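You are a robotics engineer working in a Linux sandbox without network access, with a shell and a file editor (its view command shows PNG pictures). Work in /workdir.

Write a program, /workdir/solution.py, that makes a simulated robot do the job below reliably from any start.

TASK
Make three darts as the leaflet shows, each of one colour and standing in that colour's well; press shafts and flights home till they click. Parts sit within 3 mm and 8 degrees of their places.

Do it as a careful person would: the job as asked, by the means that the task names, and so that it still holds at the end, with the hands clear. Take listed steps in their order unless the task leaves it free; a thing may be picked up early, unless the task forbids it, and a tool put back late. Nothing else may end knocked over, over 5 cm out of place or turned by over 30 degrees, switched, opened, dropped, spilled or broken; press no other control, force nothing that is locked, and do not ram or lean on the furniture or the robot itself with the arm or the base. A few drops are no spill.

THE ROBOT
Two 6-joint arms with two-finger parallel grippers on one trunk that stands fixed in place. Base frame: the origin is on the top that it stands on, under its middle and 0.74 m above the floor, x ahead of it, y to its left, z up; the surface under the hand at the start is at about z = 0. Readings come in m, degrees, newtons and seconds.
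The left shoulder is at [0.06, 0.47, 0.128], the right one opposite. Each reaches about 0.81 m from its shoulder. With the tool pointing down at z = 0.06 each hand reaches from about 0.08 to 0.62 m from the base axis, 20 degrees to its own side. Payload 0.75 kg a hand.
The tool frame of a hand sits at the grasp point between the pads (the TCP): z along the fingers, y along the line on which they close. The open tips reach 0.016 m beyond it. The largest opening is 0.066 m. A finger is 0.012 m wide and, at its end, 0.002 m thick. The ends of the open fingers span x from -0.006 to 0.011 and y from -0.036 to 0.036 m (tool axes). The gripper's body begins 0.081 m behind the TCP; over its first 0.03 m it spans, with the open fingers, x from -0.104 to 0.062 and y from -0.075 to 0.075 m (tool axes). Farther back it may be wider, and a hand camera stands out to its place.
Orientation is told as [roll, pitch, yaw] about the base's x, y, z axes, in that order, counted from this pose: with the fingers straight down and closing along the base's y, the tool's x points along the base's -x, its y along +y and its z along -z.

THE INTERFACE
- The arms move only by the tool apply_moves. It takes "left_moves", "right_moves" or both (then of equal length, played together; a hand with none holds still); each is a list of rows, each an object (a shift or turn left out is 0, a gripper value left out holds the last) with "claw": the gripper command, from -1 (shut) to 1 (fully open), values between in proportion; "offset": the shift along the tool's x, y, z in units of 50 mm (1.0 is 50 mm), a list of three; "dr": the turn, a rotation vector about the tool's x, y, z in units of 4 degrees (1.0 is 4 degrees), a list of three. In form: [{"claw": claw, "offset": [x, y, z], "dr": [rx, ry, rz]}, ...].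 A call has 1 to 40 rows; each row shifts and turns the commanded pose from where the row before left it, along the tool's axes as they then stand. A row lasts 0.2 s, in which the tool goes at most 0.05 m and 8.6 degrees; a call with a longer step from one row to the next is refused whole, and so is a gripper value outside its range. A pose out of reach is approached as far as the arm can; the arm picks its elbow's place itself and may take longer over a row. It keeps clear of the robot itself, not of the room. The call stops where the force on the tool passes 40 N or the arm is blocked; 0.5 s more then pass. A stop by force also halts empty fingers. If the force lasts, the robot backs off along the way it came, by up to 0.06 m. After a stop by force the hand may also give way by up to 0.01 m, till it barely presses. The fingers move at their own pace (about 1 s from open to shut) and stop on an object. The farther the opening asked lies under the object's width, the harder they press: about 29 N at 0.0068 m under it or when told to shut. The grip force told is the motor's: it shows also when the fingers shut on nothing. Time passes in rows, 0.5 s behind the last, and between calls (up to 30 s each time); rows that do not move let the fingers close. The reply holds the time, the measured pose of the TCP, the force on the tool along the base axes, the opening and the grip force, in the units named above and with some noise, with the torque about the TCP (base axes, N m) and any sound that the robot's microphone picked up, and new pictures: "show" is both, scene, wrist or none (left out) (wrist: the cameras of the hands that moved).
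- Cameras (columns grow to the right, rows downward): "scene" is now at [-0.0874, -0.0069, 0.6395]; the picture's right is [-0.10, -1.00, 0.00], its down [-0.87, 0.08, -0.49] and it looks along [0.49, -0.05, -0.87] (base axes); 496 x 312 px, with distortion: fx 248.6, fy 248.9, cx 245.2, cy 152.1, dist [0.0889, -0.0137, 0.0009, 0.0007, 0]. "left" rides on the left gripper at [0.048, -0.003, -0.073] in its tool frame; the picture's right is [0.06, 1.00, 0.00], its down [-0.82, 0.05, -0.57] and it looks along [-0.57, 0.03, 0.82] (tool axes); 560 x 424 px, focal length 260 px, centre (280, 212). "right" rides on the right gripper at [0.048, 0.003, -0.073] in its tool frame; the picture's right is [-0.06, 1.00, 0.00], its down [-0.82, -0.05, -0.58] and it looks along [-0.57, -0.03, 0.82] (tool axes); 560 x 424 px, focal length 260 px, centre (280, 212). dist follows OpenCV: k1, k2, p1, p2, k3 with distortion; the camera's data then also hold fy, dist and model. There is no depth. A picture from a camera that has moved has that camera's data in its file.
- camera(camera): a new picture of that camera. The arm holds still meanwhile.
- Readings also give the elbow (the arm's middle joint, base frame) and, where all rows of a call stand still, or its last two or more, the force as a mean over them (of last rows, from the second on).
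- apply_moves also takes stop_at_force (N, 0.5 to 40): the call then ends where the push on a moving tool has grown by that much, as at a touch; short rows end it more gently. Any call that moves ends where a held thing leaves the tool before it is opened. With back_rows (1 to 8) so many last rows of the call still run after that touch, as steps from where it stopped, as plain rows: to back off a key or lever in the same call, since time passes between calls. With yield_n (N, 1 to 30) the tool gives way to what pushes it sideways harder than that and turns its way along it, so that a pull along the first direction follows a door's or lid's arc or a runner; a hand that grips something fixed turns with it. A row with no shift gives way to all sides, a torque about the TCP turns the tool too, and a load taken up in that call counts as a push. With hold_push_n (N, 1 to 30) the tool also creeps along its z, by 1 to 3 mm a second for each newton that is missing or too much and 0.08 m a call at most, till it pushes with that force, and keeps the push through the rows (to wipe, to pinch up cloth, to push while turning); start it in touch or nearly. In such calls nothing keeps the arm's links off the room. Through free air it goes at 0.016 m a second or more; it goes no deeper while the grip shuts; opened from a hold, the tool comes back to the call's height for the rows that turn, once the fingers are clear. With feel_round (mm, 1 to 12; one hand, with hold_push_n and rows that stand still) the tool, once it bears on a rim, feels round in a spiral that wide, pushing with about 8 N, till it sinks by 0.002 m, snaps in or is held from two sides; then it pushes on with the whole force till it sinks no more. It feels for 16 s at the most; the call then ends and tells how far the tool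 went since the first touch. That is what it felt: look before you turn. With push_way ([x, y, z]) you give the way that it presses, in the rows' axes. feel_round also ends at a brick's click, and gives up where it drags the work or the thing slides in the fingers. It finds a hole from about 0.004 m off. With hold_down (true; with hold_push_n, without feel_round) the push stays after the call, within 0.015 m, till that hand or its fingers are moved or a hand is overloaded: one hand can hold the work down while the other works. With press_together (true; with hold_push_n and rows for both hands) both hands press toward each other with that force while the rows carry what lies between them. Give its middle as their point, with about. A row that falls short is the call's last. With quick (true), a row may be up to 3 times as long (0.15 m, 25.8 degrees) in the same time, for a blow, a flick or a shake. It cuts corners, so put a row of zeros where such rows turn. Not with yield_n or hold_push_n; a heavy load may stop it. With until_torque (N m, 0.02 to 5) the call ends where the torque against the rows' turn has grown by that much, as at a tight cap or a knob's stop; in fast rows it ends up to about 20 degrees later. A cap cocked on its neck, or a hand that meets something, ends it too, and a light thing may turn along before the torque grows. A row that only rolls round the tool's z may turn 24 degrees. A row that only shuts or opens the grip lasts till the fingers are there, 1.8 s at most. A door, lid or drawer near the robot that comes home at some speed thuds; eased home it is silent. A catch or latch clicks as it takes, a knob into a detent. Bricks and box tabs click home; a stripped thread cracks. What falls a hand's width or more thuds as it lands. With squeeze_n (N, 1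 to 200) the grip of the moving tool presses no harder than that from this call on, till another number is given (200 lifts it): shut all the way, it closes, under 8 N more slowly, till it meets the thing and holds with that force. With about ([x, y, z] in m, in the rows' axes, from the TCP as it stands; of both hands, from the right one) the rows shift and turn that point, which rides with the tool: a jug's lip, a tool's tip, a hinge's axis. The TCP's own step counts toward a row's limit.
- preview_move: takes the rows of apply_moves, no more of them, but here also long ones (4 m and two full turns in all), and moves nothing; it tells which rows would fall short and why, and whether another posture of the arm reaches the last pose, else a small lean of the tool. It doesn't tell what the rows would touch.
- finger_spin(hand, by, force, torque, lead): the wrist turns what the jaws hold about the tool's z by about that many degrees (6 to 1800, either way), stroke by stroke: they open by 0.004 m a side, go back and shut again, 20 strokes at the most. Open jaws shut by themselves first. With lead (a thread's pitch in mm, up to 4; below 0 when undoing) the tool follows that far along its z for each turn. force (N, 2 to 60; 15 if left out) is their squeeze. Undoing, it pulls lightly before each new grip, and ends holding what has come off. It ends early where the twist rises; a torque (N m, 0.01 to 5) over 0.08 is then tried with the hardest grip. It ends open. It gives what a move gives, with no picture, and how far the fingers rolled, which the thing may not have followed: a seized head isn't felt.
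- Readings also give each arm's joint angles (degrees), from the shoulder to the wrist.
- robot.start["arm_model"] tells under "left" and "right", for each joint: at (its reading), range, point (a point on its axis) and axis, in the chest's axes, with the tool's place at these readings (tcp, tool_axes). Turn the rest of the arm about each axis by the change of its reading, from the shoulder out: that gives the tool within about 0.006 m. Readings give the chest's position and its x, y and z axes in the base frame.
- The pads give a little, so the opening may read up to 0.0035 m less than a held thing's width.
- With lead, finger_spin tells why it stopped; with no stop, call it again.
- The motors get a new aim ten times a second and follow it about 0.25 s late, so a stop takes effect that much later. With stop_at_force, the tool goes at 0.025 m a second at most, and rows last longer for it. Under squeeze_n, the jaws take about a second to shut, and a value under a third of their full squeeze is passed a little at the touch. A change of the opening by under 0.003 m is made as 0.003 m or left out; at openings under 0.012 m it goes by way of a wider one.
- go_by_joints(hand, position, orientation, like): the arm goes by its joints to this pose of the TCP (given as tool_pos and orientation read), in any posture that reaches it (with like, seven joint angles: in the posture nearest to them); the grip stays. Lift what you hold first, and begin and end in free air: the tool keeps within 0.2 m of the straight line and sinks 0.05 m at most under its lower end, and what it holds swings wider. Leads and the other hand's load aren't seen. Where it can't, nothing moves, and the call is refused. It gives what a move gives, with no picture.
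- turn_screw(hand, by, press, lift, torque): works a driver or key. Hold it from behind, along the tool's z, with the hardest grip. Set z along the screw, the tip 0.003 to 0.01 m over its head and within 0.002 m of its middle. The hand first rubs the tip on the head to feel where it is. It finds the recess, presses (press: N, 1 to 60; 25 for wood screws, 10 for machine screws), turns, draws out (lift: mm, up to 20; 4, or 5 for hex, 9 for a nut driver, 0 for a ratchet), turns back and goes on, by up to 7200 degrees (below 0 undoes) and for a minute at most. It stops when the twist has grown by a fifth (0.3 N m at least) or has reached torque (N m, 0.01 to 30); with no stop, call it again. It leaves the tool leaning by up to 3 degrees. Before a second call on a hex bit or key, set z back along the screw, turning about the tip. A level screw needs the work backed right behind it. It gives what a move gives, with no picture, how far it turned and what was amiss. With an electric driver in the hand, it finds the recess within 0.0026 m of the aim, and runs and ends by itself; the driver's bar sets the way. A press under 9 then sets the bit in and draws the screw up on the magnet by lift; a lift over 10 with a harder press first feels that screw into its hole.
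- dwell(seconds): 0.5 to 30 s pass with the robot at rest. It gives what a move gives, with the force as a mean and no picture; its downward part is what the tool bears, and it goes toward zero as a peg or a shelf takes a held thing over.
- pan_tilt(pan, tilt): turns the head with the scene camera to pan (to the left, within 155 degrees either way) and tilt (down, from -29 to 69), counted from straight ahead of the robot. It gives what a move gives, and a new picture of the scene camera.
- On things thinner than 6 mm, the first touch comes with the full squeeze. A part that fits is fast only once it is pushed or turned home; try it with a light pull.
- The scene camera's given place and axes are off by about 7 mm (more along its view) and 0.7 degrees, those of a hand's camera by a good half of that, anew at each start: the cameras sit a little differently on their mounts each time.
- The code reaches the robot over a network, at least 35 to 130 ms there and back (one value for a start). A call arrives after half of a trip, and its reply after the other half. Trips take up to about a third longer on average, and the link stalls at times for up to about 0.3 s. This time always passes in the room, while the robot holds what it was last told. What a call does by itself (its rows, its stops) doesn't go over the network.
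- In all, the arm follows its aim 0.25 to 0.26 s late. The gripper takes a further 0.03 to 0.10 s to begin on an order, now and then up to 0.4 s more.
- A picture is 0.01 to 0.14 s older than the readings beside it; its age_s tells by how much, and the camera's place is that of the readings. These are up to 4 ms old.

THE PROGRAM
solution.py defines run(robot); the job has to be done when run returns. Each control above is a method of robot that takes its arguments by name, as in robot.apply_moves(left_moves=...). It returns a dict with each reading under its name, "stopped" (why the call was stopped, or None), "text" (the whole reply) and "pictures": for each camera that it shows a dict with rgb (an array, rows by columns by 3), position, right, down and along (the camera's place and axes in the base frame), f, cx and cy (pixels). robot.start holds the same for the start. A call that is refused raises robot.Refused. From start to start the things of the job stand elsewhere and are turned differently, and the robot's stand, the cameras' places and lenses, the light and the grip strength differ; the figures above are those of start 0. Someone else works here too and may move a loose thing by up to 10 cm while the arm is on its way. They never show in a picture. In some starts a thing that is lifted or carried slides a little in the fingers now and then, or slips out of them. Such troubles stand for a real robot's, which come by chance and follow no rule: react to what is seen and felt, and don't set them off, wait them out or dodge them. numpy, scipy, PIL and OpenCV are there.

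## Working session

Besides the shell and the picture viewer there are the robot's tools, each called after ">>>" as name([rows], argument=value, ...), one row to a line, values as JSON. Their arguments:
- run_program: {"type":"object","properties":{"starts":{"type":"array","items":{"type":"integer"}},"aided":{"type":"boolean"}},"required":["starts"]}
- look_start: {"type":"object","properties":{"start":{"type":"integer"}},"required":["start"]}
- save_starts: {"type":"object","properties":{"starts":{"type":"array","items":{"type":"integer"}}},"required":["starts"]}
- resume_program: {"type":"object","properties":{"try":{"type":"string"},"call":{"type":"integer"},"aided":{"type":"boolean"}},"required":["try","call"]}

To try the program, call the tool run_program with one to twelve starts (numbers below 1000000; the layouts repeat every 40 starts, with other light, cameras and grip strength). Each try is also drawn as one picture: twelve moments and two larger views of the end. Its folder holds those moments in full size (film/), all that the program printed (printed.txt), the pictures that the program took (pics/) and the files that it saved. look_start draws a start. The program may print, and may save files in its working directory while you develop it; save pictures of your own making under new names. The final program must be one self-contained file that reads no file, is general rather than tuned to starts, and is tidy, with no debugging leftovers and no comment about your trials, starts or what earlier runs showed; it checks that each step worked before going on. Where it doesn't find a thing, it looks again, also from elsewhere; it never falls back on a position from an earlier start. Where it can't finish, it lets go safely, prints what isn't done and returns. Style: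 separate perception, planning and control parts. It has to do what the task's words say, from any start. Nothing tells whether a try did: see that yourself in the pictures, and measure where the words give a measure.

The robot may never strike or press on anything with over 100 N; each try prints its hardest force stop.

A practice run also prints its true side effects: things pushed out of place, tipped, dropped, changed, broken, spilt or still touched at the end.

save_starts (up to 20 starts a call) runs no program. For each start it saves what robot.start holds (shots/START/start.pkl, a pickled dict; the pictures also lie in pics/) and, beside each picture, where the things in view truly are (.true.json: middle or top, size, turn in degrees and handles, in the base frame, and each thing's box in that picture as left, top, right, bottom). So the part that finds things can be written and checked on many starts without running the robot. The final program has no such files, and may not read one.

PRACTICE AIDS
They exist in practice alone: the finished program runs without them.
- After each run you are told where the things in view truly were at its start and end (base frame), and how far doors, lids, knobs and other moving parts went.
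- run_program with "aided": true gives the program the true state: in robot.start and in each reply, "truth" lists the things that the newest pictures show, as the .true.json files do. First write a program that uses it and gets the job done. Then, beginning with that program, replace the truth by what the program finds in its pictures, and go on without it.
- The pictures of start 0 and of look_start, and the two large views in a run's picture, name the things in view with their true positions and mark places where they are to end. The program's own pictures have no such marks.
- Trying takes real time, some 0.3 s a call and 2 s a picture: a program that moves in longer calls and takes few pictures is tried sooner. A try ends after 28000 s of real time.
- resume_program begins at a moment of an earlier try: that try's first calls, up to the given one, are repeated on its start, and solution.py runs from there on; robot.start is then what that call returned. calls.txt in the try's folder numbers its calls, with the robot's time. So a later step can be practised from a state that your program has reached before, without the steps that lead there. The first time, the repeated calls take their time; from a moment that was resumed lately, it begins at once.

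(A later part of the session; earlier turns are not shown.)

>>> run_program(starts=[12,14,1,4,6,20], aided=true)

```text
start 12: the program ran to its end; ended at 901 s after 627 calls; force stops 0; side effects: none; picture: runs/033_start12/film.png
truly, at the start (base frame, m): dart stand middle [0.265, -0.019, 0.016], turned -91.0 degrees; red dart nose middle [0.329, 0.44, 0.014], turned -145.0 degrees; blue dart nose middle [0.489, 0.31, 0.009], turned -76.0 degrees; brass collar middle [0.358, 0.026, 0.006], turned 115.0 degrees; green dart nose middle [0.35, -0.019, 0.014], turned -31.0 degrees; red dart shaft middle [0.38, 0.173, 0.071], turned -90.0 degrees; red dart flight middle [0.244, -0.291, 0.023], turned 49.0 degrees; blue dart shaft middle [0.38, 0.303, 0.071], turned -90.0 degrees; blue dart flight middle [0.363, -0.327, 0.023], turned 14.0 degrees; green dart shaft middle [0.38, 0.238, 0.071], turned -90.0 degrees; green dart flight middle [0.196, -0.43, 0.014], turned -96.0 degrees; shaft board middle [0.32, 0.238, 0.017], turned -90.0 degrees; flight board middle [0.32, -0.293, 0.011], turned -90.0 degrees; dart leaflet middle [0.566, -0.028, 0.133], turned -90.0 degrees
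truly, at the end (base frame, m): dart stand middle [0.265, -0.019, 0.016], turned -91.0 degrees; red dart nose middle [0.267, 0.055, 0.036], turned -146.0 degrees; brass collar middle [0.266, -0.019, 0.056], turned -155.0 degrees; blue dart nose middle [0.265, -0.019, 0.036], turned 30.0 degrees; brass collar middle [0.264, -0.095, 0.056], turned 145.0 degrees; green dart nose middle [0.264, -0.095, 0.036], turned -32.0 degrees; brass collar middle [0.267, 0.055, 0.056], turned -81.0 degrees; red dart shaft middle [0.267, 0.055, 0.096], turned -90.0 degrees; red dart flight middle [0.269, 0.059, 0.166], turned 153.0 degrees; blue dart shaft middle [0.265, -0.019, 0.096], turned -44.0 degrees; blue dart flight middle [0.268, -0.015, 0.166], turned 149.0 degrees; green dart shaft middle [0.264, -0.095, 0.096], turned -150.0 degrees; green dart flight middle [0.261, -0.092, 0.166], turned -135.0 degrees; flight board middle [0.32, -0.293, 0.011], turned -90.0 degrees; shaft board middle [0.32, 0.238, 0.017], turned -90.0 degrees; dart leaflet middle [0.566, -0.028, 0.133], turned -90.0 degrees
Setback with the green dart: the right hand finds no clear way.
Setback with the green dart: the right hand finds no clear way.
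Setback with the green dart: the right hand finds no clear way.
Setback with the green dart: the right hand finds no clear way.
Setback with the green dart: the right hand finds no clear way.
Setback with the green dart: the right hand finds no clear way.
Setback with the green dart: the right hand finds no clear way.
Setback with the green dart: the right hand finds no clear way.
All three darts are made.

start 14: the program ran to its end; ended at 753 s after 516 calls; force stops 0; side effects: none; picture: runs/033_start14/film.png
truly, at the start (base frame, m): dart stand middle [0.295, -0.028, 0.016], turned -109.0 degrees; red dart nose middle [0.17, -0.055, 0.014], turned 52.0 degrees; brass collar middle [0.232, -0.176, 0.007], turned -180.0 degrees; blue dart nose middle [0.367, 0.264, 0.023], turned 104.0 degrees; brass collar middle [0.208, -0.37, 0.015], turned -10.0 degrees; green dart nose middle [0.212, 0.226, 0.023], turned -120.0 degrees; red dart shaft middle [0.395, 0.17, 0.071], turned -89.0 degrees; red dart flight middle [0.329, -0.336, 0.023], turned 119.0 degrees; blue dart shaft middle [0.394, 0.3, 0.071], turned -89.0 degrees; blue dart flight middle [0.246, -0.426, 0.014], turned 143.0 degrees; green dart shaft middle [0.395, 0.235, 0.071], turned -89.0 degrees; green dart flight middle [0.357, -0.202, 0.023], turned 51.0 degrees; shaft board middle [0.335, 0.234, 0.017], turned -90.0 degrees; flight board middle [0.34, -0.297, 0.011], turned -89.0 degrees; dart leaflet middle [0.584, -0.029, 0.133], turned -89.0 degrees
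truly, at the end (base frame, m): dart stand middle [0.295, -0.028, 0.016], turned -109.0 degrees; red dart nose middle [0.32, 0.043, 0.036], turned -52.0 degrees; brass collar middle [0.32, 0.043, 0.056], turned -160.0 degrees; blue dart nose middle [0.296, -0.028, 0.036], turned 14.0 degrees; brass collar middle [0.296, -0.028, 0.056], turned 85.0 degrees; green dart nose middle [0.271, -0.099, 0.036], turned -58.0 degrees; brass collar middle [0.271, -0.099, 0.056], turned -79.0 degrees; red dart shaft middle [0.32, 0.043, 0.096], turned 73.0 degrees; red dart flight middle [0.324, 0.045, 0.166], turned 119.0 degrees; blue dart shaft middle [0.296, -0.028, 0.096], turned -104.0 degrees; blue dart flight middle [0.296, -0.024, 0.166], turned 175.0 degrees; green dart shaft middle [0.271, -0.099, 0.096], turned 121.0 degrees; green dart flight middle [0.273, -0.095, 0.166], turned 162.0 degrees; flight board middle [0.34, -0.297, 0.011], turned -89.0 degrees; shaft board middle [0.334, 0.235, 0.017], turned -89.0 degrees; dart leaflet middle [0.584, -0.029, 0.133], turned -89.0 degrees
All three darts are made.

start 1: the program ran to its end; ended at 713 s after 479 calls; force stops 0; side effects: none; picture: runs/033_start1/film.png
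truly, at the start (base frame, m): dart stand middle [0.279, -0.038, 0.016], turned -89.0 degrees; red dart nose middle [0.157, -0.13, 0.014], turned -27.0 degrees; brass collar middle [0.166, -0.017, 0.006], turned -60.0 degrees; blue dart nose middle [0.299, 0.401, 0.014], turned 172.0 degrees; brass collar middle [0.371, -0.143, 0.006], turned 67.0 degrees; green dart nose middle [0.339, 0.192, 0.023], turned -129.0 degrees; brass collar middle [0.196, -0.135, 0.006], turned -59.0 degrees; red dart shaft middle [0.38, 0.173, 0.071], turned -90.0 degrees; red dart flight middle [0.462, -0.36, 0.023], turned -8.0 degrees; blue dart shaft middle [0.38, 0.303, 0.071], turned -90.0 degrees; blue dart flight middle [0.178, -0.204, 0.023], turned 4.0 degrees; green dart shaft middle [0.38, 0.238, 0.071], turned -90.0 degrees; green dart flight middle [0.172, -0.385, 0.023], turned 173.0 degrees; shaft board middle [0.32, 0.238, 0.017], turned -90.0 degrees; flight board middle [0.32, -0.293, 0.011], turned -90.0 degrees; dart leaflet middle [0.566, -0.028, 0.133], turned -90.0 degrees
truly, at the end (base frame, m): dart stand middle [0.279, -0.038, 0.016], turned -89.0 degrees; red dart nose middle [0.278, 0.037, 0.036], turned -143.0 degrees; brass collar middle [0.278, 0.036, 0.056], turned 72.0 degrees; blue dart nose middle [0.28, -0.039, 0.036], turned 23.0 degrees; brass collar middle [0.28, -0.114, 0.056], turned 80.0 degrees; green dart nose middle [0.281, -0.114, 0.036], turned 156.0 degrees; brass collar middle [0.28, -0.039, 0.056], turned -70.0 degrees; red dart shaft middle [0.278, 0.037, 0.096], turned -44.0 degrees; red dart flight middle [0.28, 0.041, 0.166], turned 160.0 degrees; blue dart shaft middle [0.28, -0.039, 0.096], turned -46.0 degrees; blue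 dart flight middle [0.28, -0.034, 0.166], turned -180.0 degrees; green dart shaft middle [0.281, -0.114, 0.096], turned -16.0 degrees; green dart flight middle [0.285, -0.112, 0.166], turned 120.0 degrees; flight board middle [0.32, -0.293, 0.011], turned -90.0 degrees; shaft board middle [0.319, 0.239, 0.017], turned -90.0 degrees; dart leaflet middle [0.566, -0.028, 0.133], turned -90.0 degrees
All three darts are made.

start 4: the program ran to its end; ended at 1050 s after 727 calls; force stops 1, the hardest at 42 N; side effects: none; picture: runs/033_start4/film.png
truly, at the start (base frame, m): dart stand middle [0.242, -0.041, 0.016], turned -82.0 degrees; red dart nose middle [0.387, -0.001, 0.014], turned -37.0 degrees; brass collar middle [0.448, -0.288, 0.015], turned 147.0 degrees; blue dart nose middle [0.34, 0.162, 0.023], turned -103.0 degrees; brass collar middle [0.219, -0.275, 0.015], turned -104.0 degrees; green dart nose middle [0.363, 0.253, 0.023], turned 134.0 degrees; brass collar middle [0.366, -0.17, 0.006], turned 61.0 degrees; red dart shaft middle [0.391, 0.151, 0.071], turned -91.0 degrees; red dart flight middle [0.285, -0.384, 0.023], turned 159.0 degrees; blue dart shaft middle [0.393, 0.281, 0.071], turned -91.0 degrees; blue dart flight middle [0.363, -0.069, 0.014], turned -39.0 degrees; green dart shaft middle [0.392, 0.216, 0.071], turned -91.0 degrees; green dart flight middle [0.225, -0.383, 0.023], turned -57.0 degrees; flight board middle [0.321, -0.314, 0.011], turned -91.0 degrees; shaft board middle [0.332, 0.217, 0.017], turned -91.0 degrees; dart leaflet middle [0.573, -0.054, 0.133], turned -91.0 degrees
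truly, at the end (base frame, m): dart stand middle [0.242, -0.041, 0.016], turned -82.0 degrees; red dart nose middle [0.231, 0.034, 0.036], turned 86.0 degrees; brass collar middle [0.252, -0.116, 0.056], turned -155.0 degrees; blue dart nose middle [0.242, -0.042, 0.036], turned 107.0 degrees; brass collar middle [0.242, -0.042, 0.056], turned -145.0 degrees; green dart nose middle [0.252, -0.116, 0.036], turned 42.0 degrees; brass collar middle [0.231, 0.033, 0.056], turned 63.0 degrees; red dart shaft middle [0.231, 0.034, 0.096], turned 138.0 degrees; red dart flight middle [0.232, 0.038, 0.166], turned 165.0 degrees; blue dart shaft middle [0.242, -0.042, 0.096], turned 150.0 degrees; blue dart flight middle [0.246, -0.039, 0.166], turned 123.0 degrees; green dart shaft middle [0.252, -0.116, 0.096], turned -15.0 degrees; green dart flight middle [0.257, -0.116, 0.166], turned 90.0 degrees; flight board middle [0.321, -0.314, 0.011], turned -91.0 degrees; shaft board middle [0.331, 0.218, 0.017], turned -91.0 degrees; dart leaflet middle [0.573, -0.054, 0.133], turned -91.0 degrees
Setback with the green dart: a move was stopped: stopped in row 3 (right hand): the force on the tool passed its limit at 42 N (the readings are from after the stop); the commanded pose is now the measured one.
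Setback with the green dart: the green flight is not where it was.
Setback with the blue dart: no hand can take the blue flight to its place.
Setback with the blue dart: no hand can take the blue flight to its place.
Setback with the blue dart: no hand can take the blue flight to its place.
Setback with the blue dart: no hand can take the blue flight to its place.
All three darts are made.

start 6: the program ran to its end; ended at 930 s after 683 calls; force stops 1, the hardest at 48 N; side effects: none; picture: runs/033_start6/film.png
truly, at the start (base frame, m): dart stand middle [0.295, -0.024, 0.016], turned -80.0 degrees; red dart nose middle [0.297, 0.393, 0.014], turned -163.0 degrees; brass collar middle [0.404, -0.17, 0.006], turned 142.0 degrees; blue dart nose middle [0.478, 0.212, 0.009], turned 87.0 degrees; brass collar middle [0.348, -0.46, 0.006], turned -112.0 degrees; green dart nose middle [0.408, 0.004, 0.014], turned 75.0 degrees; brass collar middle [0.186, -0.429, 0.007], turned -179.0 degrees; red dart shaft middle [0.36, 0.167, 0.071], turned -89.0 degrees; red dart flight middle [0.195, -0.359, 0.023], turned -73.0 degrees; blue dart shaft middle [0.358, 0.297, 0.071], turned -89.0 degrees; blue dart flight middle [0.428, -0.295, 0.023], turned 93.0 degrees; green dart shaft middle [0.359, 0.232, 0.071], turned -89.0 degrees; green dart flight middle [0.402, -0.088, 0.014], turned 152.0 degrees; shaft board middle [0.299, 0.231, 0.017], turned -89.0 degrees; flight board middle [0.307, -0.3, 0.011], turned -89.0 degrees; dart leaflet middle [0.549, -0.031, 0.133], turned -89.0 degrees
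truly, at the end (base frame, m): dart stand middle [0.295, -0.025, 0.016], turned -80.0 degrees; red dart nose middle [0.282, 0.049, 0.036], turned -164.0 degrees; brass collar middle [0.295, -0.025, 0.056], turned -108.0 degrees; blue dart nose middle [0.295, -0.025, 0.036], turned -9.0 degrees; brass collar middle [0.308, -0.099, 0.056], turned -54.0 degrees; green dart nose middle [0.309, -0.099, 0.036], turned 73.0 degrees; brass collar middle [0.282, 0.049, 0.056], turned 79.0 degrees; red dart shaft middle [0.282, 0.049, 0.096], turned -15.0 degrees; red dart flight middle [0.286, 0.049, 0.166], turned 91.0 degrees; blue dart shaft middle [0.295, -0.025, 0.096], turned -61.0 degrees; blue dart flight middle [0.296, -0.021, 0.166], turned 160.0 degrees; green dart shaft middle [0.309, -0.099, 0.096], turned -3.0 degrees; green dart flight middle [0.312, -0.101, 0.166], turned 58.0 degrees; flight board middle [0.307, -0.3, 0.011], turned -89.0 degrees; shaft board middle [0.298, 0.231, 0.017], turned -89.0 degrees; dart leaflet middle [0.549, -0.031, 0.133], turned -89.0 degrees
Setback with the red dart: a move was stopped: stopped in row 5 (right hand): the force on the tool passed its limit at 48 N (the readings are from after the stop); the commanded pose is now the measured one.
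Setback with the red dart: the red flight is not where it was.
All three darts are made.

start 20: the program ran to its end; ended at 733 s after 498 calls; force stops 0; side effects: none; picture: runs/033_start20/film.png
truly, at the start (base frame, m): dart stand middle [0.265, -0.014, 0.016], turned -83.0 degrees; red dart nose middle [0.18, -0.005, 0.014], turned -160.0 degrees; brass collar middle [0.244, -0.176, 0.015], turned -73.0 degrees; blue dart nose middle [0.404, -0.097, 0.014], turned -53.0 degrees; brass collar middle [0.362, -0.173, 0.015], turned 34.0 degrees; green dart nose middle [0.221, 0.17, 0.023], turned 109.0 degrees; red dart shaft middle [0.391, 0.187, 0.071], turned -90.0 degrees; red dart flight middle [0.433, -0.365, 0.023], turned -5.0 degrees; blue dart shaft middle [0.391, 0.317, 0.071], turned -90.0 degrees; blue dart flight middle [0.236, -0.423, 0.014], turned -176.0 degrees; green dart shaft middle [0.391, 0.252, 0.071], turned -90.0 degrees; green dart flight middle [0.175, -0.348, 0.011], turned 43.0 degrees; flight board middle [0.33, -0.279, 0.011], turned -90.0 degrees; shaft board middle [0.331, 0.253, 0.017], turned -90.0 degrees; dart leaflet middle [0.577, -0.014, 0.133], turned -90.0 degrees
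truly, at the end (base frame, m): dart stand middle [0.265, -0.014, 0.016], turned -83.0 degrees; red dart nose middle [0.256, 0.06, 0.036], turned -157.0 degrees; brass collar middle [0.265, -0.014, 0.056], turned -52.0 degrees; blue dart nose middle [0.265, -0.015, 0.036], turned -51.0 degrees; brass collar middle [0.275, -0.09, 0.056], turned 43.0 degrees; green dart nose middle [0.275, -0.089, 0.036], turned -27.0 degrees; brass collar middle [0.256, 0.06, 0.056], turned 94.0 degrees; red dart shaft middle [0.256, 0.06, 0.096], turned -167.0 degrees; red dart flight middle [0.256, 0.064, 0.166], turned 174.0 degrees; blue dart shaft middle [0.265, -0.015, 0.096], turned -117.0 degrees; blue dart flight middle [0.268, -0.012, 0.166], turned 130.0 degrees; green dart shaft middle [0.275, -0.089, 0.096], turned -179.0 degrees; green dart flight middle [0.279, -0.088, 0.166], turned 108.0 degrees; flight board middle [0.331, -0.278, 0.011], turned -90.0 degrees; shaft board middle [0.33, 0.253, 0.017], turned -90.0 degrees; dart leaflet middle [0.579, -0.014, 0.133], turned -90.0 degrees
Setback with the red dart: the red nose is not where it was.
All three darts are made.
```

```bash
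cd /workdir && ls runs | tail -20 && wc -l src/*.py && cat dev/k.sh
```

```text
031_start10
031_start11
031_start12
031_start13
031_start3
031_start9
032_start11
032_start12
032_start14
032_start15
032_start16
032_start17
032_start18
032_start19
033_start1
033_start12
033_start14
033_start20
033_start4
033_start6
    41 src/00_head.py
   157 src/10_geometry.py
   158 src/20_arm.py
   164 src/30_things.py
   220 src/40_pictures.py
   168 src/45_calibration.py
   439 src/50_parts.py
   112 src/60_routes.py
   363 src/65_grips.py
   195 src/70_rig.py
   550 src/80_job.py
  2567 total
#!/bin/bash
# key lines of a run's trace between two call numbers; optional extra regex
d=$(ls -d /workdir/runs/*${1} | tail -1)
awk -v a=${2:-0} -v b=${3:-99999} '$1+0>=a && $1+0<=b' $d/trace.txt | grep -E " by |DETOUR|SETBACK|JAM|NOCLICK|search|inspect|review|Traceback|Error|cpu ${4:+|$4}" | cut -c1-${W:-150}
```

```bash
cd /workdir && cat src/80_job.py
```

```text
# =============================================================================
# The job
# =============================================================================

ATTEMPTS = 12           # at each step of each dart
REPLANS = 4             # how many plans that find no way count as one attempt
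ENTERED = 3.5 * MM      # a part that is this far past a mouth is in it
SINKING_DRIFT = 0.3 * MM        # how far a hand strays from its shoulder as it starts to go down


class Job:
    def __init__(self, robot):
        self.rig = Rig(robot)
        self.arms = self.rig.arms
        self.scene = None
        self.spoilt = set()     # darts that have left their wells

    # ---- getting about ----

    def load(self, hand):
        return next((part for part in self.scene.parts if part.hand == hand), None)

    def carried(self, part):
        return self.rig.tool(part.hand) @ part.held

    def free_hands(self, point):
        """The empty hands, the nearer to a point first."""
        return sorted((hand for hand in HANDS if not self.load(hand)),
                      key=lambda hand: np.linalg.norm(self.arms[hand].shoulder - point))

    def obstacles(self, hand):
        """Everything that a hand has to keep clear of, the other arm and its load included."""
        solids = self.scene.things() + self.scene.tops() + self.rig.solids(partner(hand))
        if load := self.load(partner(hand)):
            solids.append(load.kind.solid.at(self.carried(load)))
        return solids

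    def make_room(self, hand, postures):
        """Sends the other hand home if it is in the way of these postures."""
        solids = [solid for joints in postures for solid in self.arms[hand].solids(joints, FULL_OPENING)]
        if least_gap(solids, self.rig.solids(partner(hand)), 30 * MM) < 30 * MM:
            self.go_home(partner(hand))

    def go_home(self, hand):
        if self.scene:
            self.travel(hand, home_joints(self.arms[hand]), alone=True)
        else:
            self.rig.follow(hand, [home_joints(self.arms[hand])])

    def travel(self, hand, joints, opening=None, alone=False):
        """Takes a hand to a posture. Unless it is to manage alone, the other hand makes way if need be."""
        rig, load = self.rig, self.load(hand)
        widest = max(rig.opening(hand), opening or 0)
        alone = alone or bool(self.load(partner(hand)))
        for margin in ROUTE_MARGINS[:2 if alone else 1]:
            route = plan_route(self.arms[hand], rig.joints[hand], joints, widest, self.obstacles(hand), margin,
                               load and load.kind.solid.at(load.held))
            if route and rig.reaches(hand, route):
                dbg('  travel', hand, len(route), joints / DEG, margin / MM)
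                return rig.follow(hand, route, opening)
        if alone:
            self.bar(hand, joints)
        self.go_home(partner(hand))
        self.travel(hand, joints, opening, alone=True)

    def bar(self, hand, joints):
        """Gives up on a posture, and has later plans avoid it."""
        self.arms[hand].barred.append(joints)
        raise NoWay(f'the {hand} hand finds no clear way')

    def retreat(self, hand):
        """Draws an empty hand back along its fingers."""
        rig = self.rig
        rig.glide(hand, plan_retreat(self.arms[hand], rig.tool(hand), rig.opening(hand), self.obstacles(hand)))

    # ---- looking ----

    def overview(self, aside):
        """Views from raised postures all over the table, with the waists turned a little aside."""
        rig, views = self.rig, []
        for hand, arm in self.arms.items():
            for joints in survey_joints(arm) + np.r_[aside, np.zeros(5)]:
                with contextlib.suppress(NoWay):
                    if self.scene is None and rig.reaches(hand, [joints]):
                        rig.follow(hand, [joints])
                    elif self.scene and least_gap(arm.solids(joints, FULL_OPENING), self.obstacles(hand), 1) > 0.025:
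                        self.travel(hand, joints, FULL_OPENING)
                    else:
                        continue
                    views += rig.look(hand)
        return views

    def survey(self):
        """Photographs the table with both hands, calibrates the arms and finds everything anew."""
        views = []
        for aside in (0, 6 * DEG, -6 * DEG):
            for hand in HANDS:
                self.go_home(hand)
            fresh = self.overview(aside)
            self.rig.balance(fresh)
            views += fresh
            arms = copy.deepcopy(self.arms)
            if scene := calibrate(arms, views):
                break
        else:
            raise Setback('the stand and the boards are not found')
        self.arms.update(arms)
        if self.scene:
            scene.take_over(self.scene)
        self.scene = scene
        self.check_darts(views)
        find_parts(scene, views)
        dbg('  survey', scene.stand[:3, 3] / MM, [str(part) for part in scene.missing()])

    def check_darts(self, views):
        """Strikes off the darts that are no longer seen in their wells. A lone nose is merely loose again."""
        for dart in COLOURS:
            parts = [part for part in self.scene.parts if part.dart == dart]
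            if parts and is_gone(parts[:2][-1], views, self.scene):
                dbg('  review: gone', dart)
                if len(parts) == 1:
                    parts[0].lose(parts[0].point(0.5))
                else:
                    self.spoilt.add(dart)

    def aim_camera(self, hand, marks, wish, subject=None, reserved=(), shunned=()):
        """Takes an empty hand to where it sees the marks; tells whether there was such a place."""
        scene, shunned = self.scene, list(shunned)
        hiders = scene.things(subject) + scene.tops(sunk=MM) + self.rig.solids(partner(hand))
        for _ in range(4):
            joints = plan_view(self.arms[hand], self.rig.joints[hand], marks, wish,
                               self.obstacles(hand) + list(reserved), hiders, shunned)
            if joints is None:
                break
            with contextlib.suppress(NoWay):
                self.travel(hand, joints, FULL_OPENING, alone=True)
                return True
            shunned.append(joints)
        return False

    def look_at(self, point, radius, wish, subject=None):
        """Views of a place from the nearest empty hand that can see it; none if neither can."""
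        for hand in self.free_hands(point):
            if self.aim_camera(hand, point + circle(radius, 0, 8), wish, subject):
                return self.rig.look(hand)
        return []

    def search(self, part, spots):
        """Looks at spots on the table, each from several sides, until a missing part is found."""
        for spot in spots:
            spot, views = np.r_[spot[:2], self.scene.floor(spot) + 25 * MM], []
            for dip in (65, 40, 40):
                if part.pose is None:
                    views += self.look_at(spot, 30 * MM, fresh_side(spot, views, dip * DEG, 0.24))
                    find_parts(self.scene, views)
                    dbg('  search', part, spot / MM, len(views), part.pose is not None and part.point(0.5) / MM, part.dart)

    def inspect(self, part):
        """Takes close looks along a part, to be sure of how it rests and which end is which."""
        scene, looks = self.scene, []
        for _ in range(3):
            point = part.point(0.5)
            looks += self.look_at(point, 10 * MM, end_on(part.pose[:3, 2], point, looks), part)
            views = looks if confirm(part, looks, scene) is False else list(dict.fromkeys(part.views + looks))
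            part.lose(point)
            find_parts(scene, views)
            dbg('  inspect', part, part.pose is not None and (part.pose[:3, 2], hole_evidence(part, part.pose, looks, scene)), watch=(part, None, looks[-1:]) if part.pose is not None else None)
            if part.pose is None:
                raise Setback(f'the {part} is not where it was')
            if part.kind is not NOSE or hole_evidence(part, part.pose, looks, scene) > PLAIN_EVIDENCE:
                break
        part.inspected = True

    # ---- taking and leaving ----

    def reach_for(self, part, pick):
        """Brings the open fingers round a part, looking at it from just behind the grip and again in it.

        Returns the tool's pose that the grip calls for as the part was last seen.
        """
        rig, hand, tool = self.rig, pick.station.arm.hand, pick.station.tool
        grip, behind, halfway, *_, lifted = pick.station.postures
        self.make_room(hand, pick.station.postures)
        self.travel(hand, behind, pick.station.openings[0])
        if not rig.reaches(hand, [halfway, grip, lifted]):
            self.bar(hand, grip)
        for looks, (leeway, twist) in enumerate(((12 * MM, 25 * DEG), (6 * MM, 10 * DEG), (3 * MM, 10 * DEG))):
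            views = rig.look(hand)
            seen = confirm(part, views, self.scene)
            earlier, tool = tool, levelled(part.kind, part.pose) @ invert(pick.held)
            moved = np.linalg.norm(carry(tool, Z * TIP) - carry(earlier, Z * TIP))
            turned = np.linalg.norm(twist_of(invert(earlier) @ tool)[3:])
            miss = carry(invert(rig.tool(hand)) @ tool, Z * TIP) - Z * TIP
            dbg('  reach', seen, 'moved %.1f turned %.1f' % (moved / MM, turned / DEG), miss / MM, watch=(part, None, views) if looks else None)
            if seen is False or not (seen or looks) or moved > leeway or turned > twist:
                part.lose(part.point(0.5))
                raise Setback(f'the {part} is not where it was')
            if looks == 2 or np.linalg.norm(miss) < 2 * MM:
                return tool
            if not looks:
                rig.glide(hand, tool @ shift(-Z * 12 * MM))
            if not rig.settle(hand, tool, Z * TIP, -tool[:3, 2] * 8 * MM, 1.2 * MM):
                self.bar(hand, grip)

    def pick(self, part, pick):
        """Takes a part and lifts it."""
        rig, kind, hand = self.rig, part.kind, pick.station.arm.hand
        tool = self.reach_for(part, pick)
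        held = squared(kind, invert(rig.tool(hand)) @ tool @ as_held(kind, pick))
        part.lose(part.point(0.5))
        opening = rig.grip(hand, 0)
        dbg('  grip', opening / MM, rig.reply[hand + '_grip_force'], 'purchase', purchase(kind, held) / MM)
        if not fills(kind, held, opening):
            rig.grip(hand, pick.station.openings[0])
            raise Setback(f'the fingers missed the {part}')
        part.hand, part.held = hand, held
        rig.glide(hand, shift(Z * LIFT) @ rig.tool(hand))

    def hover(self, part, goal):
        """Takes a carried part above its goal and returns the Station there."""
        _, station = plan_place(self.scene, self.arms[part.hand], part, part.held, goal)
        if station is None:
            raise BadGrip(f'the {part} cannot be put in place as it is held')
        self.make_room(part.hand, station.postures)
        self.travel(part.hand, station.postures[-1])
        return station

    def release(self, part):
        """Takes the push off and opens the fingers. The part then counts as missing until it is seen."""
        rig, hand, point = self.rig, part.hand, self.carried(part)[:3, 3]
        rig.relax(hand)
        rig.grip(hand, width_of(part.kind, part.held) + FINGER_ROOM)
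        part.lose(point)

    def set_down(self, part, goal):
        """Leaves a carried part on a spare spot."""
        rig, hand = self.rig, part.hand
        station = self.hover(part, goal)
        rig.glide(hand, shift(Z * 8 * MM) @ station.tool)
        rig.settle(hand, station.tool, part.held[:3, 3], Z * 6 * MM, 2 * MM)
        self.release(part)
        self.retreat(hand)

    # ---- fitting ----

    def aligned(self, part, goal, height):
        """The tool pose that holds a carried part upright, some way above its mouth."""
        spin = turn(Z * yaw_of(self.carried(part)[:, 0]))
        return shift(goal.target.point(1) + Z * height) @ spin @ invert(part.held)

    def offset(self, part, goal):
        """From the mouth to a carried part's lower end."""
        return self.carried(part)[:3, 3] - goal.target.point(1)

    def depth(self, part, goal):
        dbg('   in', self.offset(part, goal) / MM, self.rig.reply[part.hand + '_contact_force'], self.rig.reply[part.hand + '_grip_force'], self.rig.reply.get('heard'))
        return -self.offset(part, goal)[2]

    def watch(self, part, goal, station, across, shunned):
        """Aims the empty hand's camera at a carried part and its mouth, at right angles to a direction."""
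        target = goal.target
        reserved = [solid for joints in station.postures for solid in self.arms[part.hand].solids(joints, 0.03)]
        marks = np.vstack([carry(self.carried(part), cylinder(part.kind.radius, 0, 8 * MM, 6)),
                           carry(target.pose, circle(target.kind.radius, target.kind.length, 12))])
        self.aim_camera(partner(part.hand), marks, side_on(across), target, reserved, shunned)

    def look_at_load(self, part):
        """Views of a carried part from its own hand and from the watching one."""
        views = self.rig.look(part.hand, partner(part.hand))
        register_by_fingers(views[1], part.kind.painted.at(self.carried(part)), self.carried(part)[:3, 3])
        return views

    def line_up(self, part, goal, shunned):
        """Brings a carried part just above its mouth by what both cameras see, and returns the Station.

        The watching hand keeps away from the `shunned` postures, and adds its own to them.
        """
        rig, hand, watcher, target = self.rig, part.hand, partner(part.hand), goal.target
        for _ in range(3):
            station, believed = self.hover(part, goal), part.held
            self.watch(part, goal, station, np.cross(rig.tool(hand)[:3, 1], Z), shunned)
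            views = self.look_at_load(part)
            if not measure_held(part, views, self.scene):
                raise BadGrip(f'the {part} is not seen in the fingers')
            dbg('   purchase', purchase(part.kind, part.held) / MM)
            if goal.pressed and purchase(part.kind, part.held) < FIRM_PURCHASE:
                raise BadGrip(f'the {part} has slid to the edge of the pads')
            if angle_between(part.held[:3, 2], believed[:3, 2]) < 4 * DEG:
                break
        alignment, height, moves = Alignment(part, target, self.scene), HOVER, 0
        lead = unit((self.arms[hand].shoulder - target.point(1)) * (X + Y)) * SINKING_DRIFT
        for _ in range(7):
            variances, directions = np.linalg.eigh(alignment.add(views))
            offset, lean = self.offset(part, goal), angle_between(self.carried(part)[:3, 2], Z)
            dbg('  line up', offset / MM, 'lean %.1f' % (lean / DEG), 'sd', np.sqrt(variances) / MM, watch=(part, target, views))
            if height < HOVER and variances[1] > (0.5 * MM) ** 2 and moves < 2:
                moves += 1
                shunned.append(rig.joints[watcher])
                self.watch(part, goal, station, directions[:, 1], shunned)
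            elif height < HOVER and np.linalg.norm((offset - lead)[:2]) < 0.8 * MM and lean < 2.5 * DEG:
                break
            else:
                height = 4 * MM if lean < 5 * DEG else HOVER
                rig.settle(hand, shift(lead) @ self.aligned(part, goal, height), part.held[:3, 3], Z * 8 * MM,
                           np.array([0.55, 0.55, 2]) * MM)
            views = self.look_at_load(part)
        shunned.append(rig.joints[watcher])
        return station

    def lower(self, part, goal, drop, free):
        """Lowers a lined-up part by `drop` past the mouth, or until it meets resistance; returns its depth.

        `free` is the lift force felt in free air. Once a collar is threaded it is
        held so lightly that it turns with the shaft instead of wedging on it.
        """
        rig, hand, start = self.rig, part.hand, self.rig.tool(part.hand)
        first = depth = self.depth(part, goal)
        aim, eased = max(depth, MM), False
        while aim < drop + 6 * MM and not (eased and depth > drop - 2 * MM):
            aim += np.clip(min(depth, (drop - depth) / 1.5), 3 * MM, 20 * MM)
            with contextlib.suppress(NoWay):
                rig.glide(hand, shift(-Z * (aim - first)) @ start, step=max(2.5 * MM, depth / 5), freedom=0)
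            depth = self.depth(part, goal)
            expected = goal.pressed or depth > drop - 4 * MM
            if part.kind is COLLAR and depth > ENTERED and not eased:
                eased = rig.grip(hand, 0, squeeze=3)
            elif rig.lift_force(hand) > free + (3.5 if expected else 6) or aim > depth + 7 * MM:
                break
        return depth

    def ease_in(self, part, goal, free):
        """Draws a part that has caught on the rim back over the mouth under a light push; tells whether it sinks."""
        rig, hand, line = self.rig, part.hand, self.aligned(part, goal, 0)
        caught = depth = self.depth(part, goal)
        for _ in range(6):
            excess = rig.lift_force(hand) - free - 5
            rig.push(hand, shift(-Z * depth) @ line, 0.5 * excess * Z)
            depth = self.depth(part, goal)
            if depth > max(caught + 1.5 * MM, ENTERED):
                dbg('  EASED', part)
                return True
        return False

    def press(self, part, goal, free, clicks):
        """Pushes a part down ever harder, until the robot's count of clicks is reached or it will not go in."""
        rig, hand, line = self.rig, part.hand, self.aligned(part, goal, 0)
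        depth = self.depth(part, goal)
        for _ in range(16):
            force = rig.lift_force(hand) - free
            astray = np.linalg.norm(self.offset(part, goal)[:2]) > 7 * MM or depth > goal.depth + 8 * MM
            if rig.clicks >= clicks or astray or force > (28 if depth > 5 * MM else 8):
                break
            rig.push(hand, shift(-Z * depth) @ line, -3 * Z)
            depth = self.depth(part, goal)

    def has_entered(self, part, goal):
        """Takes the push off a part and looks whether its lower end is inside the mouth."""
        self.rig.relax(part.hand)
        views = self.look_at_load(part)
        if measure_held(part, views, self.scene):
            with contextlib.suppress(Setback):
                Alignment(part, goal.target, self.scene).add(views)
        dbg('  entered?', self.offset(part, goal) / MM, watch=(part, goal.target, views))
        return self.depth(part, goal) > ENTERED / 2 and np.linalg.norm(self.offset(part, goal)[:2]) < 3 * MM

    def drive(self, part, goal, station):
        """Takes a lined-up part down to its seat, pressing it if it has to click; tells whether it has entered."""
        rig, host = self.rig, goal.target
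        free, clicks = rig.lift_force(part.hand), rig.clicks + 1 + host.unclicked
        drop = goal.depth - np.clip((station.tool @ part.held - goal.poses[0])[2, 3], 0, max(goal.slides))
        depth = self.lower(part, goal, drop, free)
        if depth < ENTERED + MM and self.ease_in(part, goal, free):
            depth = self.lower(part, goal, drop, free)
        if not goal.pressed:
            return depth > (ENTERED if part.kind is COLLAR else max(0.65 * drop, ENTERED + MM))
        for _ in range(3):
            self.press(part, goal, free, clicks)
            if rig.clicks >= clicks:
                break
            if rig.clicks < clicks - host.unclicked and not self.has_entered(part, goal):
                return False
        part.unclicked = rig.clicks < clicks
        host.unclicked &= part.unclicked
        return True

    def insert(self, part, dart):
        """Puts a carried part in its place on a dart, and makes sure that it is there."""
        rig, scene, hand, shunned = self.rig, self.scene, part.hand, []
        for _ in range(4):
            goal = goal_for(scene, dart)
            station = self.line_up(part, goal, shunned)
            _save(self, part, goal, station)
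            if self.drive(part, goal, station):
                break
            dbg('  JAM', part)
            self.withdraw(hand)
            if not part.hand:
                raise Setback(f'the {part} was pushed out of the fingers')
        else:
            raise BadGrip(f'the {part} does not go in')
        seated = scene.seat(dart) @ turn(Z * yaw_of(self.carried(part)[:, 0]))
        sure = goal.pressed and not part.unclicked
        self.release(part)
        if sure:
            part.pose, part.dart = seated, dart
        self.retreat(hand)
        if not sure:
            views = rig.look(hand, partner(hand))
            find_parts(scene, views)
            self.search(part, [seated[:3, 3]])
            dbg('  placed', part, part.dart, len(part.views), part.pose is not None and refine([f := resting_fit(part, part.pose)], part.views, scene) is not None and np.array([f.support([v]) for v in part.views]) * 10, 'NOCLICK' * goal.pressed, watch=(part, goal.target, views))
            if part.kind is NOSE and part.pose is not None and not (
                    part.dart and hole_evidence(part, part.pose, views, scene) > PLAIN_EVIDENCE):
                self.inspect(part)
        if scene.wanted(dart) is part.kind:
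            raise Setback(f'the {part} did not end in its place')

    # ---- the steps ----

    def fetch(self, kind, dart):
        """Picks up a dart's next part, by way of a spare spot if it lies awkwardly, and returns it."""
        scene, goal = self.scene, goal_for(self.scene, dart)
        choice = [part for part in scene.parts
                  if part.kind is kind and not part.dart and part.colour in (dart, 'brass')]
        for detours_left in (2, 1, 0):
            for part in choice:
                if part.pose is not None and not part.stands() and kind is not FLIGHT and not part.inspected:
                    self.inspect(part)
            plans = [(*plan_transfer(scene, part, plan_picks(scene, self.arms, part, part.pose), goal), part)
                     for part in choice if part.pose is not None]
            if not plans:
                raise Setback(f'the {choice[0]} is not found')
            cost, pick, part = min(plans, key=lambda plan: plan[0])
            detour = (detours_left and cost > FAIR_COST
                      and plan_detour(scene, self.arms, part, goal, min(cost - 1.5, WORST_COST)))
            if detour:
                dbg(part, 'DETOUR', cost, detour[0].cost, is_endwise(detour[0].held))
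                self.pick(part, detour[0])
                self.set_down(part, detour[1])
                self.search(part, [part.last])
            elif pick:
                dbg(part, 'by', pick.station.arm.hand, 'cost %.1f' % cost, 'tilt', angle_between(Z, -as_held(kind, pick)[:3, 2]) / DEG)
                self.pick(part, pick)
                return part
            else:
                break
        raise Setback(f'no hand can take the {choice[0]} to its place')

    def withdraw(self, hand):
        """Draws a hand away from what it may touch: back if it is empty, up with its load."""
        rig, load = self.rig, self.load(hand)
        rig.relax(hand)
        if load and not fills(load.kind, load.held, rig.opening(hand)):
            load.lose(self.carried(load)[:3, 3])
            print(f'The {load} has slipped out of the fingers.')
            load = None
        with contextlib.suppress(NoWay):
            if load:
                solid = load.kind.solid.at(self.carried(load))
                lowest = solid.points[:, 2].min()
                tops = [other.point(1)[2] for other in self.scene.others()
                        if other.solid().gap(solid, 5 * MM) < 5 * MM]
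                rig.glide(hand, shift(Z * (max(tops + [lowest]) + 15 * MM - lowest)) @ rig.tool(hand))
            elif least_gap(rig.solids(hand), self.obstacles(hand), 15 * MM) < 15 * MM:
                self.retreat(hand)

    def unload(self, hand):
        """Leaves what a hand carries on a clear spot."""
        if part := self.load(hand):
            goal = plan_set_down(self.scene, self.arms[hand], part, self.rig.tool(hand))
            if goal is None:
                raise Setback(f'there is no place to leave the {part}')
            self.set_down(part, goal)

    def recover(self, setback, failures):
        """Gets clear after a setback and looks at how things now are, the more thoroughly the more often it came."""
        afresh = failures % 2 == 0
        for hand in HANDS:
            self.withdraw(hand)
            if afresh or isinstance(setback, BadGrip):
                self.unload(hand)
        for part in self.scene.missing():
            if part.last is not None:
                self.search(part, [part.last])
        if len(self.free_hands(0 * Z)) == 2 and (afresh or self.scene.missing()):
            self.survey()
        for part in self.scene.missing() if failures == 3 else ():
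            self.search(part, search_spots(self.scene.stand[:3, 3] if part.last is None else part.last))

    def assemble(self):
        """Takes the leaflet's steps in order, each for all three darts."""
        failures, blocks, trouble = Counter(), 0, None
        while steps := [(kind, dart) for kind in STEPS for dart in COLOURS[::-1] if dart not in self.spoilt
                        and self.scene.wanted(dart) is kind and failures[kind, dart] < ATTEMPTS]:
            kind, dart = steps[0]
            try:
                if trouble:
                    self.recover(*trouble)
                    trouble = None
                    continue
                _save(self)
                for hand in HANDS:
                    if (load := self.load(hand)) and (load.kind is not kind or load.colour not in (dart, 'brass')):
                        self.unload(hand)
                self.insert(self.load('left') or self.load('right') or self.fetch(kind, dart), dart)
            except Exception as setback:
                print(f'Setback with the {dart} dart: {setback}.')
                dbg('SETBACK', dart, kind.name, setback, '' if isinstance(setback, Setback) else traceback.format_exc())
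                replan = isinstance(setback, NoWay) and len(self.free_hands(0 * Z)) == 2
                blocks += replan
                counted = not replan or blocks % REPLANS == 0
                failures[kind, dart] += counted
                trouble = None if trouble else (setback, failures[kind, dart] if counted else 1)

    def finish(self):
        """Empties the hands, takes a last look at the darts and gets clear of them."""
        def last_look(hand):
            middle, across = carry(self.scene.stand, Z * 0.1), self.scene.stand[:3, 1]
            if self.aim_camera(hand, middle + circle(60 * MM, 0, 8), side_on(across, 0.24)):
                views.extend(self.rig.look(hand))

        views = []
        for action, hand in itertools.product((self.unload, last_look, self.go_home), HANDS):
            try:
                action(hand)
            except Exception as setback:
                print(f'Setback at the end: {setback}.')
        if views:
            self.check_darts(views)

    def shortcomings(self):
        """What is not done, in words."""
        for dart in COLOURS:
            if dart in self.spoilt:
                yield f'the {dart} dart is no longer seen in its well'
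            elif kind := self.scene.wanted(dart):
                yield f'the {dart} dart still needs its {kind.name}'
        yield from (f'the {part} was not heard to click' for part in self.scene.parts if part.unclicked)


def run(robot):
    job = Job(robot)
    try:
        job.survey()
    except Setback as setback:
        print(f'Not done: no dart is made, since {setback}.')
        return
    job.assemble()
    job.finish()
    print('\n'.join(f'Not done: {lack}.' for lack in job.shortcomings()) or 'All three darts are made.')
```

```bash
cd /workdir && W=200 dev/k.sh 033_start4 | head -60; echo; W=200 dev/k.sh 033_start6 | head -40
```

```text
  56  66.9 green nose by left cost 0.9 tilt 24.00
  86 121.0 blue nose by left cost 0.0 tilt 24.00
 113 160.9 red nose by right cost 0.0 tilt 12.00
 141 208.3 green shaft by left cost 1.0 tilt 34.00
 186 279.5 blue shaft by left cost 0.4 tilt 12.00
 216 325.8 red shaft by left cost 0.3 tilt 0.00
 243 364.7 brass collar by right cost 1.6 tilt 44.00
 278 423.1 brass collar by right cost 2.1 tilt 0.00
 314 481.6 brass collar by right cost 2.2 tilt 12.00
 349 537.6 green flight DETOUR inf 2.00 False
 355 546.4 SETBACK green flight a move was stopped: stopped in row 3 (right hand): the force on the tool passed its limit at 42 N (the readings are from after the stop); the commanded pose is now the 
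 358 549.8 green flight DETOUR inf 2.00 False
 362 552.6 SETBACK green flight the green flight is not where it was 
 367 557.2   search green flight [ 222.8 -386.6   33.5] 1 [ 230.7 -398.8   18.2] None
 425 628.8 green flight DETOUR 17.96 2.04 False
 446 658.3   search green flight [ 331.  -282.3   33.5] 1 [ 311.5 -296.1   17.3] None
 446 658.3 green flight by right cost 6.3 tilt 54.00
 475 701.5 blue flight DETOUR 9.60 1.82 False
 494 728.7   search blue flight [ 379.2 -105.    25. ] 1 [ 361.4 -134.3    7.2] None
 494 728.7 SETBACK blue flight no hand can take the blue flight to its place 
 496 731.1 SETBACK blue flight no hand can take the blue flight to its place 
 553 801.0 blue flight DETOUR 15.96 1.27 False
 573 830.2   search blue flight [ 401.3 -129.2   25. ] 1 [ 379.9 -149.4    8. ] None
 573 830.2 SETBACK blue flight no hand can take the blue flight to its place 
 575 832.4 SETBACK blue flight no hand can take the blue flight to its place 
 632 901.8 blue flight DETOUR 7.39 0.15 False
 653 933.0   search blue flight [ 385.9 -124.2   25. ] 1 [ 383.9 -149.8    8.4] None
 653 933.0 blue flight by right cost 4.2 tilt 44.00
 686 985.8 red flight by right cost 4.3 tilt 44.00
cpu 94 s, clock 1050

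  56  60.6 green nose by left cost 0.0 tilt 24.00
  89 112.7   inspect blue nose (array([ 1. , -0.1, -0. ]), np.float64(0.23632557510394844)) | err [-3.2  4.2 -0.4] t90
  92 120.6   inspect blue nose (array([ 1. , -0.1, -0. ]), np.float64(1.0575217647337911)) | err [-3.5  4.3 -0.4] t90
  92 120.6 blue nose DETOUR inf 1.59 True
 111 148.4   search blue nose [461.9 397.9  25. ] 1 [448.6 399.7   8.7] None
 114 151.8   inspect blue nose (array([-1. ,  0.2, -0.1]), np.float64(1.1988048664399282)) | err [-4.8  4.6  0.1] t90
 114 151.8 blue nose by left cost 3.2 tilt 64.00
 144 198.4   inspect blue nose (array([0., 0., 1.]), np.float64(1.2)) | err [-1.3  3.   0.1] t0
 144 198.4 red nose by left cost 0.0 tilt 0.00
 183 254.1 green shaft by left cost 1.1 tilt 34.00
 236 332.1 blue shaft by left cost 0.4 tilt 12.00
 271 376.7 red shaft by left cost 0.3 tilt 0.00
 301 412.3   inspect brass collar (array([-0.1,  1. ,  0. ]), np.float64(0.7762190411271691)) | err [1.8 1.4 0.2] t90
 301 412.3 brass collar by right cost 1.6 tilt 44.00
 337 465.1 brass collar by right cost 2.2 tilt 0.00
 370 512.7 brass collar DETOUR 10.40 3.83 False
 393 545.1   search brass collar [ 319.  -346.4   33.5] 1 [ 315.9 -349.6   15.7] None
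 396 552.0   inspect brass collar (array([0.9, 0.4, 0. ]), np.float64(1.2)) | err [2.5 2.  0.4] t90
 396 552.0 brass collar by right cost 4.7 tilt 76.00
 441 608.0 green flight by left cost 4.8 tilt 44.00
 483 667.5 blue flight DETOUR 6.66 0.64 False
 502 691.8   search blue flight [ 434.6 -316.3   33.5] 1 [ 410.6 -327.6   22.5] None
 502 691.8 blue flight by right cost 4.9 tilt 44.00
 541 751.1 red flight DETOUR inf 2.00 False
 547 762.4 SETBACK red flight a move was stopped: stopped in row 5 (right hand): the force on the tool passed its limit at 48 N (the readings are from after the stop); the commanded pose is now the me
 550 765.2 red flight DETOUR inf 2.00 False
 558 773.0 SETBACK red flight the red flight is not where it was 
 564 778.3   search red flight [ 197.  -357.9   33.5] 1 [ 197.3 -369.8   16.2] None
 622 841.4 red flight DETOUR 22.37 1.49 False
 641 868.3   search red flight [ 317.3 -298.2   33.5] 1 [ 308.3 -321.9   16.6] None
 641 868.3 red flight by right cost 2.9 tilt 44.00
cpu 92 s, clock 930
```

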